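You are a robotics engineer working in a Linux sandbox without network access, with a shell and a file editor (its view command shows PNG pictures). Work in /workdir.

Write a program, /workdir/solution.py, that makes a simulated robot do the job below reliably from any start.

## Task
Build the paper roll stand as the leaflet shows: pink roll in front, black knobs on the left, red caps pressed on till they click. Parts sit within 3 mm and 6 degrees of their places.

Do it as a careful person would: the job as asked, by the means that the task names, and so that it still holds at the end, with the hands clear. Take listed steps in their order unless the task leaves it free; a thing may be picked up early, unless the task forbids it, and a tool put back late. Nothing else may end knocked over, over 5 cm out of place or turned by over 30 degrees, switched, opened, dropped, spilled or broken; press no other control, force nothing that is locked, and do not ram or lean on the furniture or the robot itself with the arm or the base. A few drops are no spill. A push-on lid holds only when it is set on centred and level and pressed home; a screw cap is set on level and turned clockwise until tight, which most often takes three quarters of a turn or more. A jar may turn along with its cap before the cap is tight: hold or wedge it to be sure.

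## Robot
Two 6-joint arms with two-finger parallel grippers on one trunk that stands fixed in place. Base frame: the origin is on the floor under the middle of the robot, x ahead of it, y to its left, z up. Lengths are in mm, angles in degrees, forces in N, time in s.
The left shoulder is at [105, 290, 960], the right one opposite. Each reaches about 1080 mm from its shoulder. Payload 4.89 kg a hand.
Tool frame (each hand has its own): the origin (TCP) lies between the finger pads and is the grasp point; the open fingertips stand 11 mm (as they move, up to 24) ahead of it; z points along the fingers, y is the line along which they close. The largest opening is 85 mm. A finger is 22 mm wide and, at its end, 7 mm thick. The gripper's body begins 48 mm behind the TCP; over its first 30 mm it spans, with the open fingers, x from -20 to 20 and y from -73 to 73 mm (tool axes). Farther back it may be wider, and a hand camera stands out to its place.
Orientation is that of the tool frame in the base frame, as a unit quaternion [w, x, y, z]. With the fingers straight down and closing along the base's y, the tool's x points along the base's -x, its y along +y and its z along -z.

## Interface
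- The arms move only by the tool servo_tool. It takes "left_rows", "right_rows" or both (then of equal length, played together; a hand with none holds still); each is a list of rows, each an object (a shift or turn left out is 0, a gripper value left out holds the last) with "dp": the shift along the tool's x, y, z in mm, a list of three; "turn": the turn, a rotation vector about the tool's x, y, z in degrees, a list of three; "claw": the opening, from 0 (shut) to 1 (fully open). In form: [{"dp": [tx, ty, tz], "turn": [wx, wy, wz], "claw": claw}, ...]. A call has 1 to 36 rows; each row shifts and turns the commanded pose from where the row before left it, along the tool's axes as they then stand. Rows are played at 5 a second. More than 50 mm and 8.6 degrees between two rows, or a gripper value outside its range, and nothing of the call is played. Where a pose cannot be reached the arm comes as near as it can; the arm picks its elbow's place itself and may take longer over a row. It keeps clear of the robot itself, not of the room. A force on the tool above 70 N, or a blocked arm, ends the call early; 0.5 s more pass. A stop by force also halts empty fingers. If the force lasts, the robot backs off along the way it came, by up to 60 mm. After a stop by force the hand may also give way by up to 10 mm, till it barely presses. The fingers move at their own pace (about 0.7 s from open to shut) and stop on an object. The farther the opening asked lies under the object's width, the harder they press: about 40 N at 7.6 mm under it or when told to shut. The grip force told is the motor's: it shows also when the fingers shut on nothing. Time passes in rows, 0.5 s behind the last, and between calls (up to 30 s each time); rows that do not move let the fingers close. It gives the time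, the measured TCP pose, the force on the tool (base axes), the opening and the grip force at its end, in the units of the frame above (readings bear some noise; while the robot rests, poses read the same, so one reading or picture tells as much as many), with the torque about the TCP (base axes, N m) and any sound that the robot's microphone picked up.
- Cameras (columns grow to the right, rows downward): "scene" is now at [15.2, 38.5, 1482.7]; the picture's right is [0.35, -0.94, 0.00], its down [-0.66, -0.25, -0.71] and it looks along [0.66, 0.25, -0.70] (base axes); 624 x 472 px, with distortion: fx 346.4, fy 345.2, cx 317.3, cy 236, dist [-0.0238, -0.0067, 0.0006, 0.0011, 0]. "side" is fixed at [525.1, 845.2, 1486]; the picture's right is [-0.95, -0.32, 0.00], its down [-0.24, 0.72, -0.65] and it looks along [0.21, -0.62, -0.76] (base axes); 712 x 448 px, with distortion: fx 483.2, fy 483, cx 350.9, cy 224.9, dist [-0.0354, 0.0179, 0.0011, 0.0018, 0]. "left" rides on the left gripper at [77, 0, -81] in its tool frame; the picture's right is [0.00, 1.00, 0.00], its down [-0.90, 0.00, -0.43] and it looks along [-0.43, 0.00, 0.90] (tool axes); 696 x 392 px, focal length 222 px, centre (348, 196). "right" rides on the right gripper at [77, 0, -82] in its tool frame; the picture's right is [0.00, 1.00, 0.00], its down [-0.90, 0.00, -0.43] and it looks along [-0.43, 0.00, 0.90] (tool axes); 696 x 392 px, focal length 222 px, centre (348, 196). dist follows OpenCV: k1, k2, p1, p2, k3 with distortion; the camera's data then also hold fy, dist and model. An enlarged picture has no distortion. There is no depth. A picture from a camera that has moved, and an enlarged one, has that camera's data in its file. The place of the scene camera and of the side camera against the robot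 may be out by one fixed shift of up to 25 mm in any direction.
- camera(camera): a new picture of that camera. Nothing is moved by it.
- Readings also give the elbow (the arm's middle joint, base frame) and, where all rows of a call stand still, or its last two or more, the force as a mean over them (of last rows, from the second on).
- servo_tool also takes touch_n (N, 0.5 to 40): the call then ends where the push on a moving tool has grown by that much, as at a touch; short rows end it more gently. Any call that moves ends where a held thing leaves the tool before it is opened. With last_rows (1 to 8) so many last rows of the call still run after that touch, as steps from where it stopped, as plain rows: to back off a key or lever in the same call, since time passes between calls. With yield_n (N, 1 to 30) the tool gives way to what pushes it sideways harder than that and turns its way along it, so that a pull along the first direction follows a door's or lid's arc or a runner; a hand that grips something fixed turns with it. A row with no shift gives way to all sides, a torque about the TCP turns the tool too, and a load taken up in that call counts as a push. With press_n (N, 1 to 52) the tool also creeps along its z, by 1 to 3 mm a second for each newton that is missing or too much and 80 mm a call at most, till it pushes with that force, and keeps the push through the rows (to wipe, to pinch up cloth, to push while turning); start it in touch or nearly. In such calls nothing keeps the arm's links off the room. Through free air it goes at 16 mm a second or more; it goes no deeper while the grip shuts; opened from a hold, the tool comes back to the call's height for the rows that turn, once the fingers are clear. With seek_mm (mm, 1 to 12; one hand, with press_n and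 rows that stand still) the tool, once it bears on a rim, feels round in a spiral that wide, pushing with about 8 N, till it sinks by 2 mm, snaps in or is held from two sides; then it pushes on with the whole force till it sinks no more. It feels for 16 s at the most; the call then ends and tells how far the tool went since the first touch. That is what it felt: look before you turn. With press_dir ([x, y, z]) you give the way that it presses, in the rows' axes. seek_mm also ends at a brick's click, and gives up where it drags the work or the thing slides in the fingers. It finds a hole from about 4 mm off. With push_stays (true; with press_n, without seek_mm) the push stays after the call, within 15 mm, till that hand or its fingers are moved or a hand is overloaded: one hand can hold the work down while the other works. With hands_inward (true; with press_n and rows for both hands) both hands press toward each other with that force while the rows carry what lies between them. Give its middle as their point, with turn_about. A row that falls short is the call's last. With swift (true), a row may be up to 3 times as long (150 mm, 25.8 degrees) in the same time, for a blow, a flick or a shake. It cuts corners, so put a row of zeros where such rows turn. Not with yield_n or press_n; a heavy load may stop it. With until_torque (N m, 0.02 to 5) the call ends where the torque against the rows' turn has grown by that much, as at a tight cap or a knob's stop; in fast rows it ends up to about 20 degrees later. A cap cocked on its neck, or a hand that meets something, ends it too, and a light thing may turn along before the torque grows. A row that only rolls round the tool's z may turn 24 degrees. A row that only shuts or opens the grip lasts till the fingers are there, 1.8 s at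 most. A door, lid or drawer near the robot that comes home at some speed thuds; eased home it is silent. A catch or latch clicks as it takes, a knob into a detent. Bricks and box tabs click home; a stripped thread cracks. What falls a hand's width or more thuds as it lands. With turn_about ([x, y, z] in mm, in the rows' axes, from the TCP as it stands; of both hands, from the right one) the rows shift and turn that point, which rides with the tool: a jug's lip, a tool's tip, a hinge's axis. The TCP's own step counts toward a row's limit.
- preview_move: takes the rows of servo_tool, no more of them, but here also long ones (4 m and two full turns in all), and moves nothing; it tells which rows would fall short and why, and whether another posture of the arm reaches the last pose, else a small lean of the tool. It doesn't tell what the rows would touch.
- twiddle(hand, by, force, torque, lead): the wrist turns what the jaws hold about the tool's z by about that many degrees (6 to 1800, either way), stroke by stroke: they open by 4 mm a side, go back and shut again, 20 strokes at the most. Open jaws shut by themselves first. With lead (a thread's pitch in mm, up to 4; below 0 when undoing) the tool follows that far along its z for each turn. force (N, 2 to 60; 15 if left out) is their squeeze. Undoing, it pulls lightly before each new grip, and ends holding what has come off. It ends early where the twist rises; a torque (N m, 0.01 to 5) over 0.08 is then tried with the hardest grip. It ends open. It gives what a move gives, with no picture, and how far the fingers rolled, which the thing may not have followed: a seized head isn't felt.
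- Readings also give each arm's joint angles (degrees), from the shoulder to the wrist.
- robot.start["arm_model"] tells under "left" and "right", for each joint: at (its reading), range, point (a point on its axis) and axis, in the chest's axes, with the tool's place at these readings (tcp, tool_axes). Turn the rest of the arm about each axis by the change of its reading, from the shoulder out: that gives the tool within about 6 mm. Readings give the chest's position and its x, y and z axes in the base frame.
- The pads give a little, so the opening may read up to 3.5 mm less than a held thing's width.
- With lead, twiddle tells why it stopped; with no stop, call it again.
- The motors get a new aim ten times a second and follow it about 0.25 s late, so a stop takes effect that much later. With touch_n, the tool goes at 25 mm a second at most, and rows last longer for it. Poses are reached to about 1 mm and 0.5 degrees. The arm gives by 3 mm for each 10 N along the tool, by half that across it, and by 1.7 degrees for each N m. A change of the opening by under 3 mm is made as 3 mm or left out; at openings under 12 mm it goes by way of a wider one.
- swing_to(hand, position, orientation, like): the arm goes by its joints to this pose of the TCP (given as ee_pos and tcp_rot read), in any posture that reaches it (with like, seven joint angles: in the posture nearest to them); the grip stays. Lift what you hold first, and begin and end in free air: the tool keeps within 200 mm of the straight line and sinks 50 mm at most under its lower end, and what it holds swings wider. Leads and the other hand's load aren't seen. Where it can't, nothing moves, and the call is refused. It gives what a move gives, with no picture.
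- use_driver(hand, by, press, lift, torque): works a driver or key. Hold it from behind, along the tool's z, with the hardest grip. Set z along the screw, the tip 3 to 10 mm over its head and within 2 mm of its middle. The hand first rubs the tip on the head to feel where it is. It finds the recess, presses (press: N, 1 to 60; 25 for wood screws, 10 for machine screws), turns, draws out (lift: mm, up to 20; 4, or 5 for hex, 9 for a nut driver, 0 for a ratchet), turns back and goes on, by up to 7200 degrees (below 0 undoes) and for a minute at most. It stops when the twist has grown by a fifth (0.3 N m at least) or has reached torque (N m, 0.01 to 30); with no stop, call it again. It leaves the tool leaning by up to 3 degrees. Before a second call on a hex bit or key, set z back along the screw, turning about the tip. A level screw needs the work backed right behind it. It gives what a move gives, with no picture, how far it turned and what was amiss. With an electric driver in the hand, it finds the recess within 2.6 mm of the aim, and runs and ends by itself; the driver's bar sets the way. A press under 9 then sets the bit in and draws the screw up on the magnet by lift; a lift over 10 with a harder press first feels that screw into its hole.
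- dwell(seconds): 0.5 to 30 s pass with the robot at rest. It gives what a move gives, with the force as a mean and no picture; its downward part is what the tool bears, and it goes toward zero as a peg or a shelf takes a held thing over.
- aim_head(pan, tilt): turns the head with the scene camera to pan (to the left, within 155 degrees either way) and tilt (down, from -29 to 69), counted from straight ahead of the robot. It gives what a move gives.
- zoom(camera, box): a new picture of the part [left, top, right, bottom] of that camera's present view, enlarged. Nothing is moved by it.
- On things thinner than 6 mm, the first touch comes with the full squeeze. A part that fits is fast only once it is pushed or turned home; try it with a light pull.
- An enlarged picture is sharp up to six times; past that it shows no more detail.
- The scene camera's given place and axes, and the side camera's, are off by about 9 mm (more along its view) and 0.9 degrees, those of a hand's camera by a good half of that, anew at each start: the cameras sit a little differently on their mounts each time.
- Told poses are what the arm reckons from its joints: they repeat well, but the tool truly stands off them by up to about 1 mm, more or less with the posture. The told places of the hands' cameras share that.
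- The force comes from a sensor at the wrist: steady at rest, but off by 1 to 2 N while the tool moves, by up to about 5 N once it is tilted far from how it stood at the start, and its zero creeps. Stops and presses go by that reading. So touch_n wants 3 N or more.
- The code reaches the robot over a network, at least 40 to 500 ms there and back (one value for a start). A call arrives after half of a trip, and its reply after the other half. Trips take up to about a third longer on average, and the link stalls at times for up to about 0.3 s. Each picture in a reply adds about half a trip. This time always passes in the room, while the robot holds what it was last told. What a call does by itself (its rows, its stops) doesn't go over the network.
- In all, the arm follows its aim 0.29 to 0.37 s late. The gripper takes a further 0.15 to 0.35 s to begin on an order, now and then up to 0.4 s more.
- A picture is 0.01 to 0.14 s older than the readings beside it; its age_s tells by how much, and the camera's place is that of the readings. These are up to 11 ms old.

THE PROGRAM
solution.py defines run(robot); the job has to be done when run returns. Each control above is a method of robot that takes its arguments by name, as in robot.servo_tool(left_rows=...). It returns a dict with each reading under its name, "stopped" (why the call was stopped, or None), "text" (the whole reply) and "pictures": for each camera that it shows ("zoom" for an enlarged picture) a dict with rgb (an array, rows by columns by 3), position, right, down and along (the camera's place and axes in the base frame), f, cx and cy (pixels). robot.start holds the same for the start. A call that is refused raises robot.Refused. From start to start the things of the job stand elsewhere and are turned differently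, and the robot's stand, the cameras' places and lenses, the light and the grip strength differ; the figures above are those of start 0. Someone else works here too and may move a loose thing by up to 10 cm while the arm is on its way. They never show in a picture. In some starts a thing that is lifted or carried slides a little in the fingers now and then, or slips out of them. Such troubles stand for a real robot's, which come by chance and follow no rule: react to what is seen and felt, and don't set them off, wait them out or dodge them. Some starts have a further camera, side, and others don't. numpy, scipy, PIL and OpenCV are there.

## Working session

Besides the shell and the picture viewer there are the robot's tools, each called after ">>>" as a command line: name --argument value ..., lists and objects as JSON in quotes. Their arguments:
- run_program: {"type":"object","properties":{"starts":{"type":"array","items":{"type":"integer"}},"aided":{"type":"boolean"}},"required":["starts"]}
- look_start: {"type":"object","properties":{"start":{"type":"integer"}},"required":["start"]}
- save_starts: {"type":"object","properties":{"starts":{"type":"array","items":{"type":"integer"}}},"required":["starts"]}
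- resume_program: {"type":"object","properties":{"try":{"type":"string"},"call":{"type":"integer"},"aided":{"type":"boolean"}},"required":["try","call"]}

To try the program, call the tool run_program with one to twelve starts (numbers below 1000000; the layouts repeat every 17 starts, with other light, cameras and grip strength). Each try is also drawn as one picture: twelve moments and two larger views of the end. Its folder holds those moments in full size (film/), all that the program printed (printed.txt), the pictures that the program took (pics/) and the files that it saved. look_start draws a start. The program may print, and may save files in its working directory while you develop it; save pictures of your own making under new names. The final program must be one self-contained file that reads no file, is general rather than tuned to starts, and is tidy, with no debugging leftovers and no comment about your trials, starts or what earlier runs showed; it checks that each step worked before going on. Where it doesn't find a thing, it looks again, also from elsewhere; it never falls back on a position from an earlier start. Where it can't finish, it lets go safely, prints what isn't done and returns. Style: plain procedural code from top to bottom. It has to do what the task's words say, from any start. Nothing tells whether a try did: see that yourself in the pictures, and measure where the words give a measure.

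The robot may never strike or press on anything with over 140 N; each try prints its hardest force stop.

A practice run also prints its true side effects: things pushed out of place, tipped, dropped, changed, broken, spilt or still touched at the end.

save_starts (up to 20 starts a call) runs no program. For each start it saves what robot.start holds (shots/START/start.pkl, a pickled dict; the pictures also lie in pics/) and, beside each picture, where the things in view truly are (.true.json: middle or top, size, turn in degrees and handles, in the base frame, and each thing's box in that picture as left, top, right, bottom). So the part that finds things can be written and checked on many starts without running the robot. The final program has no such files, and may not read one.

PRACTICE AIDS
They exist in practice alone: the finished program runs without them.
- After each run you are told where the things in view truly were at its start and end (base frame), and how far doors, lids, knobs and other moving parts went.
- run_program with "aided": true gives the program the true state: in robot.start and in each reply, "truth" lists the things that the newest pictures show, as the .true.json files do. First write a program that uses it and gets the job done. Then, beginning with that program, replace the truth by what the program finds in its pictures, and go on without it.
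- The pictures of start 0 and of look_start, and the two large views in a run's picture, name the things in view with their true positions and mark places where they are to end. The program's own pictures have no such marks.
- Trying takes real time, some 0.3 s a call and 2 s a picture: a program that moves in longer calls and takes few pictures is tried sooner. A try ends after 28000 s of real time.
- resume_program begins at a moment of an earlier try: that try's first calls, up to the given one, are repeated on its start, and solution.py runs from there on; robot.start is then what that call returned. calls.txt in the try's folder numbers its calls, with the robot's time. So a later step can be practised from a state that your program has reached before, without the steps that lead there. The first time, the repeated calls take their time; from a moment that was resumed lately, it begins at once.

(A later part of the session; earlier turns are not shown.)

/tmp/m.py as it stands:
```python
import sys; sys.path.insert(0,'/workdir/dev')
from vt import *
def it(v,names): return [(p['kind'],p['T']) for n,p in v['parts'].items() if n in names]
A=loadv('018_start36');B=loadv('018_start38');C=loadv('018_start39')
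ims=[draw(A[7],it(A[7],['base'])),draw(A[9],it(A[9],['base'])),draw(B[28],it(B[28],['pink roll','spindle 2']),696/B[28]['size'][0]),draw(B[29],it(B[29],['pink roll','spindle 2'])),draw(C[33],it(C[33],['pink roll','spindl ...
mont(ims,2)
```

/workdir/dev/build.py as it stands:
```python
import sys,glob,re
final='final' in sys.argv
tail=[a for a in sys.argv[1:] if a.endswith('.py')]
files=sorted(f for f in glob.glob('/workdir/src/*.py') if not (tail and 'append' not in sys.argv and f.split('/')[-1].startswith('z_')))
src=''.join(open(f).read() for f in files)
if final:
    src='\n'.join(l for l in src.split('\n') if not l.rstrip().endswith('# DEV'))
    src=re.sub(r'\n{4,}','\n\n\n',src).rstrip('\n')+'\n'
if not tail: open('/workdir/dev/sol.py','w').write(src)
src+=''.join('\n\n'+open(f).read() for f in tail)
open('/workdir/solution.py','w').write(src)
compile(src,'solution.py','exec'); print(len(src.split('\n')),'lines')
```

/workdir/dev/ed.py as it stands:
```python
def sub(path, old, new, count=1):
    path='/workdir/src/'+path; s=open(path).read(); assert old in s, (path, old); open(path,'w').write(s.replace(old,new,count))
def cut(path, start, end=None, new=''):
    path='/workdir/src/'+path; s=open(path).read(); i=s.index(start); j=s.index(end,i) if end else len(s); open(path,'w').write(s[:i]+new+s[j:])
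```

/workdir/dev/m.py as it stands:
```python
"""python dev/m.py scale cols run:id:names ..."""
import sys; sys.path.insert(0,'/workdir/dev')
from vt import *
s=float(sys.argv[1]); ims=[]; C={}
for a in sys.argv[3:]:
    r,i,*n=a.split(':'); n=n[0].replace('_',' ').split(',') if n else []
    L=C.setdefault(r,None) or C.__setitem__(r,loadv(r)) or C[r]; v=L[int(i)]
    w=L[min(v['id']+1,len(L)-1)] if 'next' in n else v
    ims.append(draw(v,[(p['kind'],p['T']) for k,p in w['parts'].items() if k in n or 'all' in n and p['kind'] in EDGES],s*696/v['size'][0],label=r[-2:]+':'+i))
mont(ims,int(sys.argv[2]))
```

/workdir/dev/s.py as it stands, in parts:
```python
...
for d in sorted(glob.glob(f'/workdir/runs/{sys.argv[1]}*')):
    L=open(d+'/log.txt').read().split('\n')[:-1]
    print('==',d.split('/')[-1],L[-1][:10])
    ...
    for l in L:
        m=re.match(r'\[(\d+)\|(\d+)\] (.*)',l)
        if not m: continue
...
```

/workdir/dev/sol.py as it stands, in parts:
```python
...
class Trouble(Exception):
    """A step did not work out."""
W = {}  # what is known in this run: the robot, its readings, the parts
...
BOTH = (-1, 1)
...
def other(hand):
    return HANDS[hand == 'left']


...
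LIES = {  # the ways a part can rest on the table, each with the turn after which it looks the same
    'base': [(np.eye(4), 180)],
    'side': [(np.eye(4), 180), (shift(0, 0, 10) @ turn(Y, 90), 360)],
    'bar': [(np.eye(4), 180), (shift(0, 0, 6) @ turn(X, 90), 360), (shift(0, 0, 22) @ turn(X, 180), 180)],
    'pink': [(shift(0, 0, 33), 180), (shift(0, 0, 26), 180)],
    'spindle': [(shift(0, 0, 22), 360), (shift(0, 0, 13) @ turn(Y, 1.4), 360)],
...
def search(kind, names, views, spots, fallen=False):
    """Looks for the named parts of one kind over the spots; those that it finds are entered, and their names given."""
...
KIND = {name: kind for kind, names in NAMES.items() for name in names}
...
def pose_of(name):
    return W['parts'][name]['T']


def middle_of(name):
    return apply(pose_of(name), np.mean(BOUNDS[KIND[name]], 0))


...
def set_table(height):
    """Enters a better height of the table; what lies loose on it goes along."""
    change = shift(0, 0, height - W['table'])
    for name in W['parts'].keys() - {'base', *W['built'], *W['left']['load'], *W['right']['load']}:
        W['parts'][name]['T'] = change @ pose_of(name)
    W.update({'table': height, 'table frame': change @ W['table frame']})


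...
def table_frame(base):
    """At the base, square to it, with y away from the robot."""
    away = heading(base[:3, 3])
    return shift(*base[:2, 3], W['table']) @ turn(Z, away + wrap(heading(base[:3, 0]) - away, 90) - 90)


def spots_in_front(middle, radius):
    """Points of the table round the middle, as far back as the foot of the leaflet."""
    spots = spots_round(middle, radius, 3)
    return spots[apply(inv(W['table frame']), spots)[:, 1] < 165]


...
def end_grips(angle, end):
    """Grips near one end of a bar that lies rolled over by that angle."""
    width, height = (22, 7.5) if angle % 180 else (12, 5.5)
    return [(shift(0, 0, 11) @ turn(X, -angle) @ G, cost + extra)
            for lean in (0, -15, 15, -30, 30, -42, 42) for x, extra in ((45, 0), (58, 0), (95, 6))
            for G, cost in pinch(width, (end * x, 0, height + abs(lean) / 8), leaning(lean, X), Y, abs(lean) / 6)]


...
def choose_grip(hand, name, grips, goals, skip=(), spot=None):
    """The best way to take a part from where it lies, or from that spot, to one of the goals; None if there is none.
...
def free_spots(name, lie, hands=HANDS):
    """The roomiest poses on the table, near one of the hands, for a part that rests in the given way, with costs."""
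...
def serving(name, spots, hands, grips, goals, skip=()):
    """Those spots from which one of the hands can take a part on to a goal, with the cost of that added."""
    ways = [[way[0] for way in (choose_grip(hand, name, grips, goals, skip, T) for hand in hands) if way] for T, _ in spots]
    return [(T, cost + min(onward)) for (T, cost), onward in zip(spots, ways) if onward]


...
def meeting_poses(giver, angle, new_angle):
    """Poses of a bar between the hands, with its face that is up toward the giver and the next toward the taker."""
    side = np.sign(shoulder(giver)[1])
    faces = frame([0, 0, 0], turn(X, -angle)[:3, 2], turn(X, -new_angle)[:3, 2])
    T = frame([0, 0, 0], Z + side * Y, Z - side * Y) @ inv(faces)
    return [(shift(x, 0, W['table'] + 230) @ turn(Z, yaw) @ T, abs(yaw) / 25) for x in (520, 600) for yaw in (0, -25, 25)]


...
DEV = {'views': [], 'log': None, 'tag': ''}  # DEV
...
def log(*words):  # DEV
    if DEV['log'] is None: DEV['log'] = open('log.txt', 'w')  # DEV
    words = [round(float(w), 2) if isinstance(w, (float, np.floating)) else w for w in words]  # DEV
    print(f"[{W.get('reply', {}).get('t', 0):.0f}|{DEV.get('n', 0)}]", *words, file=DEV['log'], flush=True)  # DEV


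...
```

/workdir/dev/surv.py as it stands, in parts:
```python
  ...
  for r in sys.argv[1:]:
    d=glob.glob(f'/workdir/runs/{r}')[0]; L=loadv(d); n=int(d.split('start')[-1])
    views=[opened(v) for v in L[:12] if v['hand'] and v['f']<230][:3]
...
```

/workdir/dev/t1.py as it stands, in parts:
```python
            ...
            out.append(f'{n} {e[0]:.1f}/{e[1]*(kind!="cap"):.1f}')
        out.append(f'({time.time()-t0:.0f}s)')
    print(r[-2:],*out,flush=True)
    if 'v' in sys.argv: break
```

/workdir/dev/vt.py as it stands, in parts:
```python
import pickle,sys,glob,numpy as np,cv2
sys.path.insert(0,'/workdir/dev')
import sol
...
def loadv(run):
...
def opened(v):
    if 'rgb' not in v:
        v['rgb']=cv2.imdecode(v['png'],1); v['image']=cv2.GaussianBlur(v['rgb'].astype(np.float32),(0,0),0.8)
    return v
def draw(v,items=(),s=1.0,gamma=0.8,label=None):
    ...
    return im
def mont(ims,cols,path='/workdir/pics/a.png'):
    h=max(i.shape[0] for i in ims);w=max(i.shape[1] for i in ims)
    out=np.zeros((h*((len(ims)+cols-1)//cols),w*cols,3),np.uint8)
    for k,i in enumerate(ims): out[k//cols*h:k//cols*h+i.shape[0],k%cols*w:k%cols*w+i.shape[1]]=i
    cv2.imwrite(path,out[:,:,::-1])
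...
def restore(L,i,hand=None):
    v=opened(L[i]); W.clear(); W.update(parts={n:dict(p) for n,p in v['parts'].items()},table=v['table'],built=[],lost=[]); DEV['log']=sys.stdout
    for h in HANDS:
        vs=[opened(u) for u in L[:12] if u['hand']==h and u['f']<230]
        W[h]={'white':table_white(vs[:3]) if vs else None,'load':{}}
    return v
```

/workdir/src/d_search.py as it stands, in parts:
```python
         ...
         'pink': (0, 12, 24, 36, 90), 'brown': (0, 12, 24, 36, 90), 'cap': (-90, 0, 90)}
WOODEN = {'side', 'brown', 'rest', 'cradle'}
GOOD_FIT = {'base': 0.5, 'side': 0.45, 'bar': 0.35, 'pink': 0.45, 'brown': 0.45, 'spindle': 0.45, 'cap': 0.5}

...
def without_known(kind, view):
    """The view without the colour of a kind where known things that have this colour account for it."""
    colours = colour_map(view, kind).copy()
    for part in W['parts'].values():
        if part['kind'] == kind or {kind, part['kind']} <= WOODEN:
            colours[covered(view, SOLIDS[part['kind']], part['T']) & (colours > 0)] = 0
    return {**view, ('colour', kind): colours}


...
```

```bash
cd /workdir; cat > dev/fs.py <<'E'
"""offline test of the search for fallen parts: python dev/fs.py runs..."""
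import sys,re,io,time; sys.path.insert(0,'/workdir/dev')
from vt import *
ims=[]
for r in sys.argv[1:]:
  for d in sorted(glob.glob(f'/workdir/runs/{r}')):
    lines=open(d+'/log.txt').read().split('\n'); L=None; last=None; trouble=False; done=set()
    for l in lines:
        m=re.match(r'\[(\d+)\|(\d+)\] (.*)',l)
        if not m: continue
        t,n,s=int(m[1]),int(m[2]),m[3]
        if s.startswith('TROUBLE'): trouble=True
        if s.startswith('stand') and 'view' in s: last=int(s.split('view')[-1])
        m=re.match(r'search (\w+ \w+) (.*)',s)
        if m and trouble and (last,m[1]) not in done and len(done)<4:
            done.add((last,m[1])); name=m[1]; L=L or loadv(d)
            ids=[v['id'] for v in L if v['id']>last and v['n']<=n]
            restore(L,ids[-1]); views=[opened(L[i]) for i in ids]
            W['table frame']=table_frame(pose_of('base')); DEV['log']=io.StringIO()
            mid=middle_of(name); t0=time.time()
            got=search(KIND[name],[name],views,spots_in_front(mid,220),True)
            print(d.split('/')[-1],t,ids,f'{time.time()-t0:.0f}s\n   old',re.sub(' +',' ',s[7:])[:95],'\n   new',re.sub(' +',' ',DEV['log'].getvalue()[13:].strip())[:95],flush=True)
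            ims.append(draw(views[0],[(KIND[name],pose_of(name))] if got else [],0.6,label=d[-9:]))
if len(sys.argv)>1: mont(ims,3,'/workdir/pics/'+('b' if '026' in sys.argv[1] else 'a')+'.png')
E
export OMP_NUM_THREADS=1; (python dev/fs.py '026_start10[019]' '025*' '024*' > /tmp/a.txt 2>&1 &  python dev/fs.py '019*' '020*' '021*' '023*' > /tmp/b.txt 2>&1; wait); cat /tmp/a.txt /tmp/b.txt
```

```text
026_start100 163 [21, 22] 1s
   old bar 1 [646.74 220.54 738.8 ] up [0. 0. 1.] [0.91 0.91 0.68 0.61 0.46 0.43 0.41 0.4 0.35 0.34] 
   new bar 1 [646.74 220.54 738.8 ] up [0. 0. 1.] [0.91 0.91 0.68 0.67 0.67 0.41 0.34 0.32 0.3 0.29]
026_start101 139 [17, 18] 3s
   old bar 2 [ 637.93 -496.11 799.14] up [ 0.01 -0. 1. ] [0.25 0.22 0.21 0.16 0.15] 
   new bar 2 [ 682.11 -486.97 787.29] up [0.17 0.9 0.4 ] [0.7 0.48 0.42 0.41 0.39 0.37 0.32 0.32]
026_start101 190 [25, 26] 3s
   old bar 2 [ 674.76 -467.21 803.15] up [ 0.07 -0. 1. ] [0.27 0.25 0.23 0.21 0.16] 
   new bar 2 [ 681.99 -487.13 787.2 ] up [0.18 0.9 0.39] [0.7 0.48 0.45 0.44 0.35 0.35 0.35]
026_start109 469 [48, 49] 1s
   old brown roll [764.01 -40.17 763.89] up [0. 0. 1.] [0.93 0.93 0.93 0.93 0.93 0.83 0.83 0.83 0.83 0 
   new brown roll [764.01 -40.17 763.89] up [0. 0. 1.] [0.93 0.93 0.93 0.93 0.93 0.93 0.34 0.32 0.29 0
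025_start12 168 [19, 20] 1s
   old bar 1 [711.14 231.34 744.83] up [0. 1. 0.] [0.85 0.71 0.63 0.53 0.51 0.46 0.45 0.44 0.41 0.36] 
   new bar 1 [711.14 231.34 744.83] up [0. 1. 0.] [0.85 0.71 0.36 0.36 0.34 0.33 0.3 0.29 0.27]
025_start12 465 [43, 44] 11s
   old spindle 1 [644.97 556.3 751.66] up [-0.02 0. 1. ] [0.63 0.63 0.49 0.48 0.47 0.47 0.47 0.47 0.47 
   new spindle 1 [644.97 556.3 751.66] up [-0.02 0. 1. ] [0.63 0.63 0.63 0.53 0.53 0.53 0.53 0.53 0.52
025_start13 142 [17, 18] 1s
   old bar 1 [719.75 229.27 743.77] up [0. 1. 0.] [0.83 0.81 0.81 0.68 0.65 0.61 0.49 0.49 0.46 0.4 ] 
   new bar 1 [719.75 229.27 743.77] up [0. 1. 0.] [0.82 0.68 0.62 0.4 0.4 0.39 0.38 0.36 0.35 0.34]
025_start13 367 [37, 38] 13s
   old spindle 1 [661.81 539.95 750.94] up [-0.02 0. 1. ] [0.61 0.61 0.52 0.52 0.52 0.52 0.49 0.48 0.4 
   new spindle 1 [661.69 539.06 750.94] up [-0.02 0. 1. ] [0.62 0.61 0.6 0.52 0.52 0.52 0.49 0.45 0.45
025_start2 94 [10, 11] 1s
   old bar 2 [746.75 182.17 739.16] up [0. 0. 1.] [0.9 0.7 0.62 0.47 0.41 0.38 0.38 0.34 0.32 0.3 ] 
   new bar 2 [746.75 182.16 739.16] up [0. 0. 1.] [0.9 0.9 0.7 0.62 0.62 0.42 0.33 0.3 0.3 0.25]
025_start2 132 [14, 15] 1s
   old bar 2 [766.69 199.2 739.3 ] up [0. 0. 1.] [0.8 0.62 0.55 0.52 0.5 0.48 0.43 0.43 0.38 0.36] 
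   new bar 2 [766.69 199.2 739.3 ] up [0. 0. 1.] [0.8 0.62 0.59 0.55 0.5 0.47 0.43 0.43 0.33 0.29]
025_start2 512 [48, 49] 11s
   old spindle 1 [697.78 514.53 752.27] up [-0.02 0. 1. ] [0.65 0.65 0.64 0.61 0.58 0.57 0.57 0.52 0.5 
   new spindle 1 [697.79 514.56 752.27] up [-0.02 0. 1. ] [0.65 0.65 0.58 0.58 0.57 0.57 0.57 0.57 0.5
Traceback (most recent call last):
  File "/workdir/dev/fs.py", line 17, in <module>
    ids=[v['id'] for v in L if v['id']>last and v['n']<=n]
                               ^^^^^^^^^^^^
TypeError: '>' not supported between instances of 'int' and 'NoneType'
019_start41 98 [14] 0s
   old side 2 [741.95 -25.31 738.65] [0.72 0.42 0.35 0.28 0.19 0.18] 
   new side 2 [741.95 -25.31 738.65] up [0. 0. 1.] [0.72 0.72 0.36]
019_start41 120 [17] 0s
   old side 2 [742.56 -26.21 738.56] [0.69 0.4 0.36 0.28 0.23 0.16] 
   new side 2 [742.56 -26.21 738.56] up [0. 0. 1.] [0.69 0.4 0.34]
019_start41 328 [41] 0s
   old pink roll [778.9 6.53 763.57] [0.96 0.96 0.8 0.39 0.38 0.37 0.37 0.35 0.35 0.31] 
   new pink roll [778.9 6.53 763.56] up [0. 0. 1.] [0.96 0.96 0.61 0.42 0.4 0.38 0.38 0.37 0.37 0.37]
019_start41 348 [45] 0s
   old pink roll [778.48 6.74 764.03] [0.97 0.95 0.95 0.95 0.95 0.48 0.38 0.37 0.37 0.37] 
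   new pink roll [778.5 6.75 763.99] up [0. 0. 1.] [0.95 0.95 0.95 0.78 0.7 0.38 0.38 0.38 0.38 0.35]
019_start43 161 [21] 0s
   old bar 2 [ 668.48 -309.88 738.48] [0.68 0.57 0.49 0.48 0.47 0.42 0.41 0.33 0.3 0.29] 
   new bar 2 [ 668.48 -309.88 738.48] up [0. 0. 1.] [0.68 0.5 0.5 0.47 0.42 0.32 0.31 0.29 0.28 0.27]
019_start44 93 [11] 1s
   old side 1 [786.59 -21.74 748.89] [0.54 0.29 0.22] 
   new side 1 []
019_start44 112 [14] 1s
   old side 2 [837.72 31.57 739.05] [0.34 0.33 0.27 0.26 0.24 0.24 0.21 0.19 0.19] 
   new side 2 [837.6 31.71 739.05] up [0. 0. 1.] [0.33 0.25 0.21 0.2 ]
019_start44 179 [22] 1s
   old side 2 [852.16 33.35 738.97] [0.37 0.36 0.3 0.28 0.28 0.25 0.24 0.23 0.22] 
   new side 2 [838.23 31.78 738.97] up [0. 0. 1.] [0.35 0.22]
019_start44 246 [30] 1s
   old side 2 [837.42 31.06 739. ] [0.37 0.35 0.32 0.31 0.28 0.28 0.27 0.25 0.21] 
   new side 2 [837.39 31.05 739. ] up [0. 0. 1.] [0.37 0.26]
019_start45 164 [21] 1s
   old bar 1 [ 592.66 -369.83 739.32] [0.73 0.62 0.62 0.58 0.54 0.54 0.53 0.53 0.52 0.41] 
   new bar 1 [ 592.66 -369.83 739.32] up [0. 0. 1.] [0.73 0.62 0.61 0.56 0.54 0.53 0.52 0.42 0.4 0.39]
019_start45 372 [43] 0s
   old pink roll [ 613.48 -697.3 764.37] [1. 1. 1. 1. 1. 1. 0.99 0.43 0.3 0.27] 
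   new pink roll [ 613.48 -697.3 764.37] up [0. 0. 1.] [1. 1. 1. 1. 1. 1. 1. 1. 0.46 0.3 ]
019_start45 392 [47] 0s
   old pink roll [ 613.7 -697.62 764.43] [0.99 0.99 0.99 0.99 0.99 0.5 0.49 0.39 0.3 0.28] 
   new pink roll [ 613.7 -697.62 764.43] up [0. 0. 1.] [0.99 0.99 0.99 0.99 0.99 0.97 0.4 0.28 0.28 0.
019_start45 412 [51] 0s
   old pink roll [ 613.56 -697.94 764.42] [0.99 0.99 0.99 0.99 0.99 0.99 0.58 0.44 0.32 0.24] 
   new pink roll [ 613.56 -697.94 764.42] up [0. 0. 1.] [0.99 0.99 0.99 0.99 0.99 0.99 0.45 0.31 0.29 
019_start46 348 [40] 0s
   old pink roll [792.03 -67.58 763.75] [0.98 0.97 0.96 0.43 0.43 0.32 0.23 0.23 0.23 0.23] 
   new pink roll [792.03 -67.58 763.75] up [0. 0. 1.] [0.98 0.98 0.97 0.42 0.42 0.3 0.3 0.29 0.28 0.27
019_start46 370 [44] 0s
   old pink roll [792.01 -67.58 764.32] [0.97 0.97 0.97 0.97 0.97 0.39 0.39 0.27 0.26 0.25] 
   new pink roll [792.01 -67.58 764.32] up [0. 0. 1.] [0.97 0.97 0.97 0.97 0.96 0.63 0.38 0.36 0.31 0.
019_start46 392 [48] 0s
   old pink roll [792. -67.3 764.08] [0.96 0.96 0.96 0.49 0.42 0.35 0.27 0.26 0.25 0.25] 
   new pink roll [792. -67.3 764.08] up [0. 0. 1.] [0.96 0.96 0.96 0.42 0.4 0.34 0.32 0.28 0.27 0.27]
019_start46 414 [52] 0s
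   old pink roll [792.01 -67.47 764.22] [0.97 0.97 0.97 0.95 0.51 0.4 0.4 0.24 0.23 0.23] 
   new pink roll [792.01 -67.47 764.22] up [0. 0. 1.] [0.97 0.97 0.97 0.97 0.4 0.39 0.34 0.32 0.31 0.2
Traceback (most recent call last):
  File "/workdir/dev/fs.py", line 17, in <module>
    ids=[v['id'] for v in L if v['id']>last and v['n']<=n]
                               ^^^^^^^^^^^^
TypeError: '>' not supported between instances of 'int' and 'NoneType'
```

```bash
cd /workdir; sed -i 's/if m and trouble and (last/if m and trouble and last is not None and (last/' dev/fs.py; export OMP_NUM_THREADS=1; (python dev/fs.py '024*' > /tmp/a.txt 2>&1 &  python dev/fs.py '020*' '021*' '023*' > /tmp/b.txt 2>&1; wait); cat /tmp/a.txt /tmp/b.txt | cut -c1-100
```

```text
024_start0 138 [22, 23] 70s
   old side 1 [793.06 31.01 747.93] up [-0.93 0. 0.36] [0.66 0.66 0.66 0.66 0.66 0.28 0.28 0.27 0.27
   new side 1 [793.06 31.01 747.93] up [-0.93 0. 0.36] [0.66 0.66 0.66 0.27]
024_start0 680 [80, 81] 1s
   old cap 1 [859.12 -45.89 739.05] up [1. 0. 0.] [0.77 0.67 0.67 0.66 0.56 0.53 0.5 0.47 0.45 0.42]
   new cap 1 [859.12 -45.89 739.05] up [1. 0. 0.] [0.77 0.66 0.47 0.46 0.4 0.37]
024_start13 172 [23, 24] 1s
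   old bar 1 [729.21 228.55 743.67] up [0. 1. 0.] [0.75 0.66 0.55 0.46 0.44 0.43 0.42 0.42 0.39 0.37
   new bar 1 [729.21 228.55 743.67] up [0. 1. 0.] [0.75 0.66 0.57 0.45 0.42 0.4 0.39 0.31 0.3 0.28]
024_start13 251 [31, 32] 1s
   old bar 1 [619.7 197.94 777.36] up [ 0.1 0.99 -0. ] [0.59 0.52 0.36] 
   new bar 1 []
024_start13 278 [35, 36] 0s
   old bar 1 [632.9 192.18 784.6 ] up [ 0.01 0.03 -1. ] [0.45 0.4 0.29] 
   new bar 1 []
024_start13 303 [39, 40] 0s
   old bar 1 [632.02 191.9 786.94] up [ 0. 0.04 -1. ] [0.45 0.35 0.3 ] 
   new bar 1 []
024_start16 74 [9, 10] 3s
   old side 1 [ 632.73 -602.71 739.18] up [0. 0. 1.] [0.76 0.54 0.35 0.29 0.27 0.26 0.25 0.25 0.24 0
   new side 1 [ 632.73 -602.71 739.18] up [0. 0. 1.] [0.76 0.42]
024_start16 664 [66, 67] 1s
   old cap 1 [ 550.91 -785.84 761.32] up [-1. 0. 0.] [0.96 0.65 0.63 0.53 0.49 0.47 0.45 0.43 0.42 0
   new cap 1 [ 550.91 -785.84 761.32] up [-1. 0. 0.] [0.96 0.48 0.46 0.44 0.4 0.33 0.3 0.2 0.19]
024_start8 139 [18, 19] 1s
   old bar 1 [682.85 233.05 738.77] up [0. 0. 1.] [0.9 0.84 0.68 0.61 0.6 0.46 0.44 0.39 0.32 0.31] 
   new bar 1 [682.85 233.05 738.77] up [0. 0. 1.] [0.9 0.68 0.6 0.47 0.4 0.3 0.29 0.28 0.28 0.27]
024_start8 291 [33, 34] 9s
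   old spindle 1 [613.03 530.57 751.85] up [-0.02 0. 1. ] [0.64 0.4 0.35 0.32 0.3 0.3 0.29 0.29 0.26
   new spindle 1 [613.02 530.53 751.85] up [-0.02 0. 1. ] [0.64 0.64 0.63 0.52 0.52 0.52 0.52 0.48 0
024_start8 403 [45, 46] 1s
   old pink roll [794.54 -45.84 763.81] up [0. 0. 1.] [0.87 0.87 0.87 0.87 0.81 0.81 0.8 0.8 0.8 0.8
   new pink roll [794.51 -45.81 763.83] up [0. 0. 1.] [0.92 0.92 0.92 0.44 0.4 0.31 0.29 0.28 0.22 0
020_start41 218 [27, 28] 1s
   old bar 1 [659.91 244.38 738.5 ] up [0. 0. 1.] [0.73 0.5 0.46 0.46 0.45 0.38 0.37 0.34 0.34 0.29]
   new bar 1 [659.91 244.38 738.5 ] up [0. 0. 1.] [0.73 0.6 0.5 0.46 0.46 0.45 0.29 0.27 0.27 0.26]
020_start41 380 [46, 47] 1s
   old pink roll [805.61 -8.09 763.22] up [0. 0. 1.] [0.87 0.86 0.86 0.86 0.76 0.76 0.76 0.76 0.76 0
   new pink roll [805.64 -8.1 763.05] up [0. 0. 1.] [0.87 0.87 0.87 0.85 0.58 0.57 0.54 0.45 0.43 0.
020_start41 476 [57, 58] 0s
   old brown roll [918.9 425.62 773.11] up [0. 0. 1.] [0.85 0.85 0.85 0.85 0.77 0.77 0.76 0.76 0.76 
   new brown roll []
020_start65 195 [24, 25] 2s
   old bar 1 [961.02 198.35 777.29] up [-0. -0.03 1. ] [0.87 0.86 0.8 0.76 0.76 0.64 0.64 0.63 0.6 0
   new bar 1 [961.02 198.36 777.28] up [-0. -0.03 1. ] [0.86 0.86 0.65 0.65 0.65 0.62 0.61 0.57 0.55
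020_start65 264 [35, 36] 2s
   old bar 1 [962.32 202.49 783.34] up [-0. -0.03 1. ] [0.87 0.87 0.87 0.79 0.79 0.79 0.76 0.76 0.73
   new bar 1 [962.32 202.49 783.34] up [0. 0.03 1. ] [0.87 0.87 0.79 0.57 0.5 0.45 0.44 0.44 0.43 0.
021_start82 196 [23, 24] 1s
   old bar 1 [666.07 129.79 738.9 ] up [0. 0. 1.] [0.87 0.74 0.65 0.57 0.48 0.46 0.42 0.41 0.38 0.38
   new bar 1 [666.07 129.79 738.9 ] up [0. 0. 1.] [0.87 0.74 0.65 0.57 0.49 0.47 0.44 0.37 0.34 0.34
Traceback (most recent call last):
  File "/workdir/dev/fs.py", line 7, in <module>
    lines=open(d+'/log.txt').read().split('\n'); L=None; last=None; trouble=False; done=set()
          ~~~~^^^^^^^^^^^^^^
FileNotFoundError: [Errno 2] No such file or directory: '/workdir/runs/023_start77/log.txt'
```

```bash
cd /workdir; cat dev/t_sab.py; cat dev/dry.py; cat dev/dry2.py
```

```text
_pick_up = pick_up
SAB = {}
def pick_up(hand, name, *a, **k):
    if not SAB:
        SAB['todo'] = PLAN(int(round(W['robot'].start['left_ee_pos'][0] * 10)))
        print('sabotage', SAB['todo'])
    r = _pick_up(hand, name, *a, **k)
    kind = KIND[name] + ('+' if k.get('riders') else '')
    if kind in SAB['todo']:
        SAB['todo'].remove(kind)
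        arm = W[hand]
        slide(hand, raised(hand, arm['aim'], 30))
        T, m = pose_of(name), middle_of(name)
        axis = T[:3, 1] if kind == 'side' else arm['aim'][:3, 1] if kind == 'cap' else T[:3, 0]
        tilt = {'side': 25, 'bar': 45, 'cap': 40}.get(kind, 0)
        aside = 50 * W['table frame'][:3, :3] @ [0.6, -0.8, 0] * (kind in ('spindle', 'pink', 'brown'))
        opts = [shift(m + aside) @ turn(axis, s * tilt) @ shift(-m) @ arm['aim'] for s in BOTH]
        slide(hand, max(opts, key=lambda G: min(room_at(hand, G), spare_reach(hand, G))))
        set_fingers(hand, 85)
        log('SABOTAGE', name)
        names, arm['load'] = list(arm['load']), {}
        W['lost'] += names
        raise Trouble(f'{name} dropped for a test')
    return r
def PLAN(n):
    return [['side', 'cap'], ['bar', 'spindle']][n % 2]
import sys,json,glob,pickle,time,io,os,traceback
sys.path.insert(0,'/workdir/dev')
import numpy as np, sol
from sol import *
from vt import truthT
def things(k):
    out=[]
    for f in sorted(glob.glob(f'/workdir/shots/{k}/pics/*.true.json')):
        for t in json.load(open(f))['things']:
            if not any(t['name']==o['name'] and norm(np.subtract(t['centre'],o['centre']))<5 for o in out): out.append(t)
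    return out
class Fake:
    class Refused(Exception): pass
    def __init__(s,start):
        s.start=start; s.T={}; s.w={h:85. for h in HANDS}; s.t=0
        for h in HANDS:
            w,x,y,z=start[h+'_tcp_rot']; T=shift(start[h+'_ee_pos']); T[:3,:3]=Rotation.from_quat([x,y,z,w]).as_matrix(); s.T[h]=T
    def servo_tool(s,**a):
        for h in HANDS:
            for r in a.get(h+'_rows',[]):
                assert norm(r.get('dp',[0,0,0]))<=50 and norm(r.get('turn',[0,0,0]))<=8.6, r
                s.T[h]=s.T[h]@shift(r.get('dp',[0,0,0]))@turn(r.get('turn',[0,0,0])); s.t+=.2
                assert posture(h,s.T[h])[0]>-3, ('out of reach',h,posture(h,s.T[h])[0])
                if 'claw' in r:
                    w=85*r['claw']; s.w[h]=w+9 if (w<s.w[h] and round(w+9,1) in (20,12,52,16,26,21.5,50.7,22)) else w
        s.t+=.7
        d={'stopped':None,'text':'heard: snap' if len([k for k in a if 'rows' in k])==2 else '','t':s.t}
        for h in HANDS:
            x,y,z,w=Rotation.from_matrix(s.T[h][:3,:3]).as_quat()
            d.update({h+'_ee_pos':s.T[h][:3,3].tolist(),h+'_tcp_rot':[w,x,y,z],h+'_gripper_width':s.w[h],h+'_force':[0,0,0],h+'_grip_force':0,h+'_wrist_torque':[0,0,0]})
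        return d
def fake_survey(k,move=np.eye(4)):
    P=W['parts']; th=things(k)
    for t in th:
        kind,T=truthT(t)
        if kind is None or kind in('rest','cradle'): continue
        name=next(n for n in NAMES[kind] if n not in P); P[name]={'kind':kind,'T':move@T}
    tf=table_frame(pose_of('base'))
    for n in NAMES['spindle']:
        if n in P and pose_of(n)[:3,0]@tf[:3,0]<0: P[n]['T']=pose_of(n)@shift(182,0,0)@turn(Z,180)
    if 'spindle 2' not in P and 'spindle 1' in P: P['spindle 2']={'kind':'spindle','T':pose_of('spindle 1')@shift(0,48,0)}
    assert all(n in P for n in KIND),[n for n in KIND if n not in P]
    hand=min(HANDS,key=lambda h:norm(pose_of('base')[:3,3]-shoulder(h)))
    W['table frame']=tf; W['hull']=ConvexHull(np.vstack([apply(pose_of(n),SKIN[KIND[n]])[:,:2] for n in KIND])).equations
    mark_surroundings(); W['hands']=hand,other(hand); park(other(hand))
    travel(hand, drawn_in(hand, frame(apply(tf,(0,-100,230)), -Z, -tf[:3, 0]), 20), 85)
    log('labelposes',[(round((pose_of('base')@turn(Z,a))[:3,1]@tf[:3,1],1),label_pose(hand,pose_of('base')@turn(Z,a),230) is not None) for a in (0,180)])
def fake_knob(roll):
    W['parts'][W['threaded'][roll]]=e=sys._getframe(2).f_locals['entry']
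    return -70-(inv(pose_of(roll))@e['T'])[0,3]
def dry(k,move=np.eye(4),tag=None):
    W.clear(); tag=tag or k
    DEV.update(log=open(f'/workdir/dry/{tag}.txt','w'),n=0,strict=True)
    sol.survey=lambda: fake_survey(k,move); sol.survey.__name__='survey'
    sol.snap=lambda *a,**k: {}
    sol.track=lambda *a,**k: True
    sol.track_stand=lambda v: v.update(levelled=np.eye(4)) is None
    sol.track_in_hand=sol.colour_agrees=lambda *a,**k: True
    sol.find_knob=lambda roll,spindle,views: fake_knob(roll)
    sol.table_white=lambda v: 1
    sol.save_state=lambda t: log('STATE',t)
    sol.dev_call=lambda *a: None
    t0=time.process_time(); r=Fake(pickle.load(open(f'/workdir/shots/{k}/start.pkl','rb')))
    start_up(r); msg='ok'
    so=sys.stdout; sys.stdout=io.StringIO()
    try: sol.build()
    except Trouble as e: msg='TROUBLE '+str(e)+' @'+'>'.join(f.name for f in traceback.extract_tb(e.__traceback__)[3:])
    except Exception as e: msg='CRASH '+repr(e)+' @'+'>'.join(f'{f.name}:{f.lineno}' for f in traceback.extract_tb(e.__traceback__)[3:])
    sys.stdout=so
    txt=open(f'/workdir/dry/{tag}.txt').read()
    return f"{tag} {W.get('hands',['?'])[0]} built {len(W['built'])} drags {txt.count('] drag')} t {r.t:.0f} cpu {time.process_time()-t0:.0f} {msg}"
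if __name__=='__main__':
    os.makedirs('/workdir/dry',exist_ok=True)
    from multiprocessing import Pool
    ks=[int(a) for a in sys.argv[1:]] or range(17)
    with Pool(2) as p:
        for l in p.imap(dry,ks): print(l,flush=True)
"""dry runs with a part knocked over or moved: python dev/dry2.py mode n"""
import sys; sys.path.insert(0,'/workdir/dev')
import dry, sol
from sol import *
mode=sys.argv[1]
orig=dry.fake_survey
def free(n): 
    p=apply(pose_of(n),SKIN[KIND[n]]); return gap_to_parts(p,[n,'leaflet','things on the left'],5)>0.5 and beyond_table(middle_of(n)[None])<40
def upset(seed):
    r=np.random.default_rng(seed)
    def f(k,move):
        orig(k,move)
        n={'side':'side %d','cap':'cap %d','capmove':'cap %d','capup':'cap %d','bar':'bar %d','barup':'bar %d','spindle':'spindle %d','sidemove':'side %d','barmove':'bar %d','roll':'%s'}[mode]
        n=n%(ROLLS[seed%2] if mode=='roll' else 1+seed%2); T0=pose_of(n)
        for i in range(500):
            d=r.uniform(-70,70,2); c=middle_of(n) if i==0 else c
            if mode=='side': T=shift(*d*.6,0)@T0@turn(Z,r.uniform(-30,30)+180*r.integers(2))@LIES['side'][1][0]
            elif mode=='cap': T=shift(*(c[:2]+d),740)@turn(Z,r.uniform(0,360))@LIES['cap'][1][0]
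            elif mode=='capup': T=shift(*(c[:2]+d),740)@LIES['cap'][2][0]
            elif mode=='bar': T=shift(*d*.4,0)@T0@turn(Z,r.uniform(-15,15)+180*r.integers(2))@LIES['bar'][1][0]
            elif mode=='barup': T=shift(*d*.4,0)@T0@turn(Z,r.uniform(-15,15))@LIES['bar'][2][0]
            elif mode=='spindle': T=shift(*(T0[:2,3]+1.4*d),740)@turn(Z,heading(T0[:,0])+r.uniform(-30,30))@LIES['spindle'][1][0]
            elif mode=='roll': T=shift(*(c[:2]+2*d),766)@turn(Z,heading(T0[:,0])+r.uniform(-30,30))
            else: T=shift(*d,0)@T0@turn(X if mode=='capmove' else Z,r.uniform(-15,15))
            W['parts'][n]['T']=T
            if free(n): break
        else: W['parts'][n]['T']=T0; log('NOT UPSET')
        log('upset',n,pose_of(n)[:3,3],pose_of(n)[:3,2],pose_of(n)[:3,0])
    return f
def one(seed):
    dry.fake_survey=upset(seed); return dry.dry(seed%17,tag=f'{mode}{seed}')
if __name__=='__main__':
    from multiprocessing import Pool
    ks=range(int(sys.argv[2])) if len(sys.argv)==3 and not sys.argv[2].startswith('=') else [int(a.lstrip('=')) for a in sys.argv[2:]]
    with Pool(2) as p:
        for l in p.imap(one,ks): print(l,flush=True)
```

```bash
cd /workdir; python - <<'E'
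import sys; sys.path.insert(0,'dev')
from ed import *
sub('d_search.py',"WOODEN = {'side', 'brown', 'rest', 'cradle'}\n","")
sub('d_search.py',"<= WOODEN:","== {'side', 'brown'}:")
sub('d_search.py',"where known things that have this colour account for it","where known parts of that colour account for it")
E
python dev/build.py; OMP_NUM_THREADS=1 python dev/m.py 0.8 2 024_start13:31:bar_1,bar_2 024_start13:32:bar_2 024_start13:35:bar_2 024_start13:36:bar_2
```

```text
2264 lines
```

View /workdir/pics/a.png

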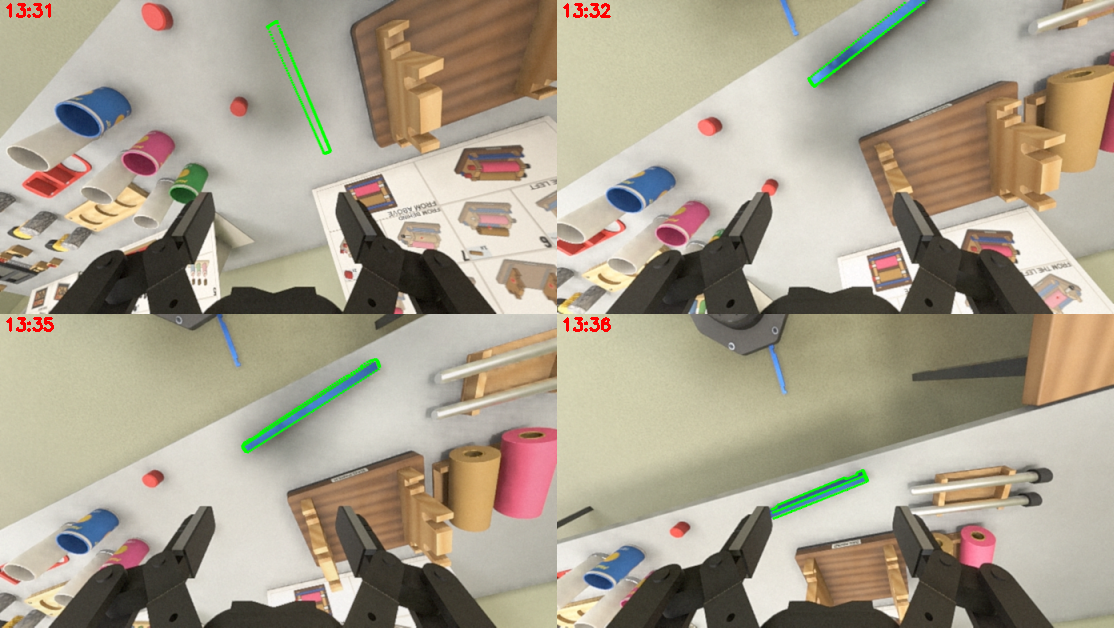

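```bash
cd /workdir; export OMP_NUM_THREADS=1; time python dev/dry2.py bar 34 2>&1 | cut -c1-150
```

```text
Still running in the background as job /tmp/bash_jobs.1000/9ace3e2b6423 (pid 9219).
```

```bash
cd /workdir; cat /tmp/bash_jobs.1000/9ace3e2b6423/stdout /tmp/bash_jobs.1000/9ace3e2b6423/stderr; cat /tmp/bash_jobs.1000/9ace3e2b6423/rc 2>/dev/null; ls -lt dry | head -8; ps aux | grep dry2 | head -4
```

```text
bar0 left built 10 drags 0 t 585 cpu 34 ok
bar1 left built 10 drags 0 t 567 cpu 29 ok
bar2 left built 10 drags 4 t 706 cpu 56 ok
bar3 left built 10 drags 0 t 576 cpu 45 ok
bar4 left built 10 drags 0 t 552 cpu 41 ok
bar5 left built 10 drags 0 t 555 cpu 35 ok
bar6 left built 10 drags 0 t 557 cpu 40 ok
bar7 left built 10 drags 0 t 583 cpu 40 ok
bar8 left built 10 drags 0 t 560 cpu 29 ok
bar9 right built 2 drags 0 t 63 cpu 8 TROUBLE bar 2 cannot be turned over @build_in>turn_over
bar10 left built 10 drags 1 t 602 cpu 36 ok
bar11 right built 2 drags 0 t 71 cpu 8 TROUBLE bar 2 cannot be turned over @build_in>turn_over
bar12 left built 10 drags 2 t 662 cpu 55 ok
bar13 left built 10 drags 0 t 568 cpu 40 ok
bar14 left built 10 drags 0 t 546 cpu 41 ok
bar15 left built 10 drags 0 t 553 cpu 34 ok
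bar16 right built 2 drags 0 t 66 cpu 10 TROUBLE bar 1 cannot be turned over @build_in>turn_over
bar17 left built 3 drags 0 t 94 cpu 18 TROUBLE bar 2 cannot be turned over @build_in>turn_over
bar18 left built 10 drags 0 t 574 cpu 34 ok
bar19 left built 0 drags 0 t 7 cpu 4 TROUBLE neither hand can take bar 2 where it is to go @bring_within_reach>make_way>move_to_table>hand_for
bar20 left built 10 drags 0 t 570 cpu 51 ok
bar21 left built 10 drags 0 t 553 cpu 48 ok
bar22 left built 10 drags 0 t 556 cpu 38 ok
bar23 left built 10 drags 0 t 559 cpu 48 ok
bar24 left built 10 drags 1 t 600 cpu 46 ok
bar25 left built 10 drags 0 t 561 cpu 44 ok
bar26 right built 10 drags 1 t 579 cpu 66 ok
bar27 left built 0 drags 0 t 7 cpu 5 TROUBLE neither hand can take bar 2 where it is to go @bring_within_reach>make_way>move_to_table>hand_for
bar28 right built 10 drags 3 t 656 cpu 67 ok
bar29 left built 10 drags 2 t 663 cpu 56 ok
bar30 left built 10 drags 0 t 567 cpu 39 ok
bar31 left built 10 drags 0 t 572 cpu 40 ok
bar32 left built 10 drags 0 t 556 cpu 32 ok
bar33 right built 2 drags 0 t 66 cpu 9 TROUBLE bar 2 cannot be turned over @build_in>turn_over

real	10m27.849s
user	20m26.564s
sys	0m0.423s
0
total 3496
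-rw-r--r-- 1 agent agent 1690 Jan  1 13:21 bar33.txt
-rw-r--r-- 1 agent agent 6177 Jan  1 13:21 bar32.txt
-rw-r--r-- 1 agent agent 6283 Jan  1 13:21 bar31.txt
-rw-r--r-- 1 agent agent 6178 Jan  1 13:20 bar30.txt
-rw-r--r-- 1 agent agent 6763 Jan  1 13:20 bar29.txt
-rw-r--r-- 1 agent agent 6823 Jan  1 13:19 bar28.txt
-rw-r--r-- 1 agent agent 6058 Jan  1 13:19 bar26.txt
agent     9368  0.0  0.0   4320  2640 ?        S    13:40   0:00 grep dry2
```

```bash
cd /workdir; cat > /tmp/t2.py <<'E'
import sys; sys.argv=['x','bar']+sys.argv[1:]; sys.path.insert(0,'/workdir/dev')
import dry,dry2,sol
from sol import *
def dbg(name,grips,goals):
    angle = 90 * round(np.degrees(np.arctan2(*pose_of(name)[2, 1:3])) / 90); new_angle=0
    out=[f'{name} at {middle_of(name)} base {pose_of("base")[:3,3]}']
    for giver,end in itertools.product(W['hands'],BOTH):
        taker, giving, taking = other(giver), end_grips(angle, end), end_grips(new_angle, -end)
        spots = free_spots(name, LIES['bar'][0][0], [taker]); s2=serving(name, spots, W['hands'], grips, goals)
        mp=meeting_poses(giver, angle, new_angle)
        meetings = serving(name, mp, [taker], taking, s2)
        out.append(f'{giver} {end} spots {len(spots)} served {len(s2)} meet {len(meetings)} pick {bool(choose_grip(giver,name,giving,[(pose_of(name),0)]))} pick+meet {bool(choose_grip(giver,name,giving,mp))} '+str([(T[:2,3].round().tolist(),round(c,1)) for T,c in spots[:4]]))
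    print('\n'.join(out),file=sys.stderr); raise Trouble('x')
sol.turn_over=dbg
for s in sys.argv[2:]: dry2.one(int(s))
E
OMP_NUM_THREADS=1 python /tmp/t2.py 9 11 16 17 33
```

```text
bar 2 at [ 646.5  -336.84  746.  ] base [ 699. -476.  740.]
right -1 spots 4 served 4 meet 0 pick True pick+meet True [([751.0, -192.0], np.float64(13.1)), ([654.0, -321.0], np.float64(13.4)), ([751.0, -192.0], np.float64(13.1)), ([654.0, -321.0], np.float64(13.4))]
right 1 spots 4 served 4 meet 0 pick True pick+meet True [([751.0, -192.0], np.float64(13.1)), ([654.0, -321.0], np.float64(13.4)), ([751.0, -192.0], np.float64(13.1)), ([654.0, -321.0], np.float64(13.4))]
left -1 spots 16 served 16 meet 6 pick False pick+meet False [([515.0, -465.0], np.float64(6.7)), ([487.0, -494.0], np.float64(6.8)), ([547.0, -663.0], np.float64(6.1)), ([503.0, -564.0], np.float64(7.0))]
left 1 spots 16 served 16 meet 6 pick False pick+meet False [([515.0, -465.0], np.float64(6.7)), ([487.0, -494.0], np.float64(6.8)), ([547.0, -663.0], np.float64(6.1)), ([503.0, -564.0], np.float64(7.0))]
bar 2 at [ 638.42 -423.34  746.  ] base [ 763. -521.  740.]
right -1 spots 0 served 0 meet 0 pick True pick+meet True []
right 1 spots 0 served 0 meet 0 pick True pick+meet True []
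left -1 spots 16 served 16 meet 6 pick False pick+meet False [([622.0, -436.0], np.float64(6.0)), ([593.0, -464.0], np.float64(6.8)), ([565.0, -606.0], np.float64(6.6)), ([579.0, -563.0], np.float64(7.7))]
left 1 spots 16 served 16 meet 6 pick False pick+meet False [([622.0, -436.0], np.float64(6.0)), ([593.0, -464.0], np.float64(6.8)), ([565.0, -606.0], np.float64(6.6)), ([579.0, -563.0], np.float64(7.7))]
bar 1 at [ 633.38 -348.32  746.  ] base [ 748. -498.  740.]
right -1 spots 4 served 4 meet 0 pick True pick+meet True [([602.0, -362.0], np.float64(10.9)), ([629.0, -332.0], np.float64(11.1)), ([602.0, -362.0], np.float64(10.9)), ([629.0, -332.0], np.float64(11.1))]
right 1 spots 4 served 4 meet 0 pick True pick+meet True [([602.0, -362.0], np.float64(10.9)), ([629.0, -332.0], np.float64(11.1)), ([602.0, -362.0], np.float64(10.9)), ([629.0, -332.0], np.float64(11.1))]
left -1 spots 16 served 16 meet 6 pick False pick+meet False [([602.0, -362.0], np.float64(4.9)), ([629.0, -332.0], np.float64(5.5)), ([599.0, -687.0], np.float64(6.8)), ([584.0, -674.0], np.float64(8.6))]
left 1 spots 16 served 16 meet 6 pick False pick+meet False [([602.0, -362.0], np.float64(4.9)), ([629.0, -332.0], np.float64(5.5)), ([599.0, -687.0], np.float64(6.8)), ([584.0, -674.0], np.float64(8.6))]
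bar 2 at [700.87 223.48 746.  ] base [820. 215. 740.]
left -1 spots 16 served 16 meet 6 pick False pick+meet False [([639.0, 178.0], np.float64(4.1)), ([659.0, 178.0], np.float64(4.1)), ([717.0, 17.0], np.float64(5.3)), ([737.0, 16.0], np.float64(6.9))]
left 1 spots 16 served 16 meet 6 pick False pick+meet False [([639.0, 178.0], np.float64(4.1)), ([659.0, 178.0], np.float64(4.1)), ([717.0, 17.0], np.float64(5.3)), ([737.0, 16.0], np.float64(6.9))]
right -1 spots 16 served 16 meet 6 pick False pick+meet False [([660.0, 218.0], np.float64(4.1)), ([639.0, 178.0], np.float64(4.1)), ([717.0, 17.0], np.float64(5.3)), ([737.0, 16.0], np.float64(6.9))]
right 1 spots 16 served 16 meet 6 pick False pick+meet False [([660.0, 218.0], np.float64(4.1)), ([639.0, 178.0], np.float64(4.1)), ([717.0, 17.0], np.float64(5.3)), ([737.0, 16.0], np.float64(6.9))]
bar 2 at [ 590.39 -447.54  746.  ] base [ 748. -498.  740.]
right -1 spots 4 served 4 meet 0 pick True pick+meet True [([740.0, -272.0], np.float64(15.7)), ([713.0, -301.0], np.float64(15.7)), ([740.0, -272.0], np.float64(15.7)), ([713.0, -301.0], np.float64(15.7))]
right 1 spots 4 served 4 meet 0 pick True pick+meet True [([740.0, -272.0], np.float64(15.7)), ([713.0, -301.0], np.float64(15.7)), ([740.0, -272.0], np.float64(15.7)), ([713.0, -301.0], np.float64(15.7))]
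left -1 spots 16 served 16 meet 6 pick False pick+meet False [([646.0, -403.0], np.float64(6.5)), ([673.0, -373.0], np.float64(6.5)), ([538.0, -576.0], np.float64(4.4)), ([524.0, -562.0], np.float64(4.9))]
left 1 spots 16 served 16 meet 6 pick False pick+meet False [([646.0, -403.0], np.float64(6.5)), ([673.0, -373.0], np.float64(6.5)), ([538.0, -576.0], np.float64(4.4)), ([524.0, -562.0], np.float64(4.9))]
```

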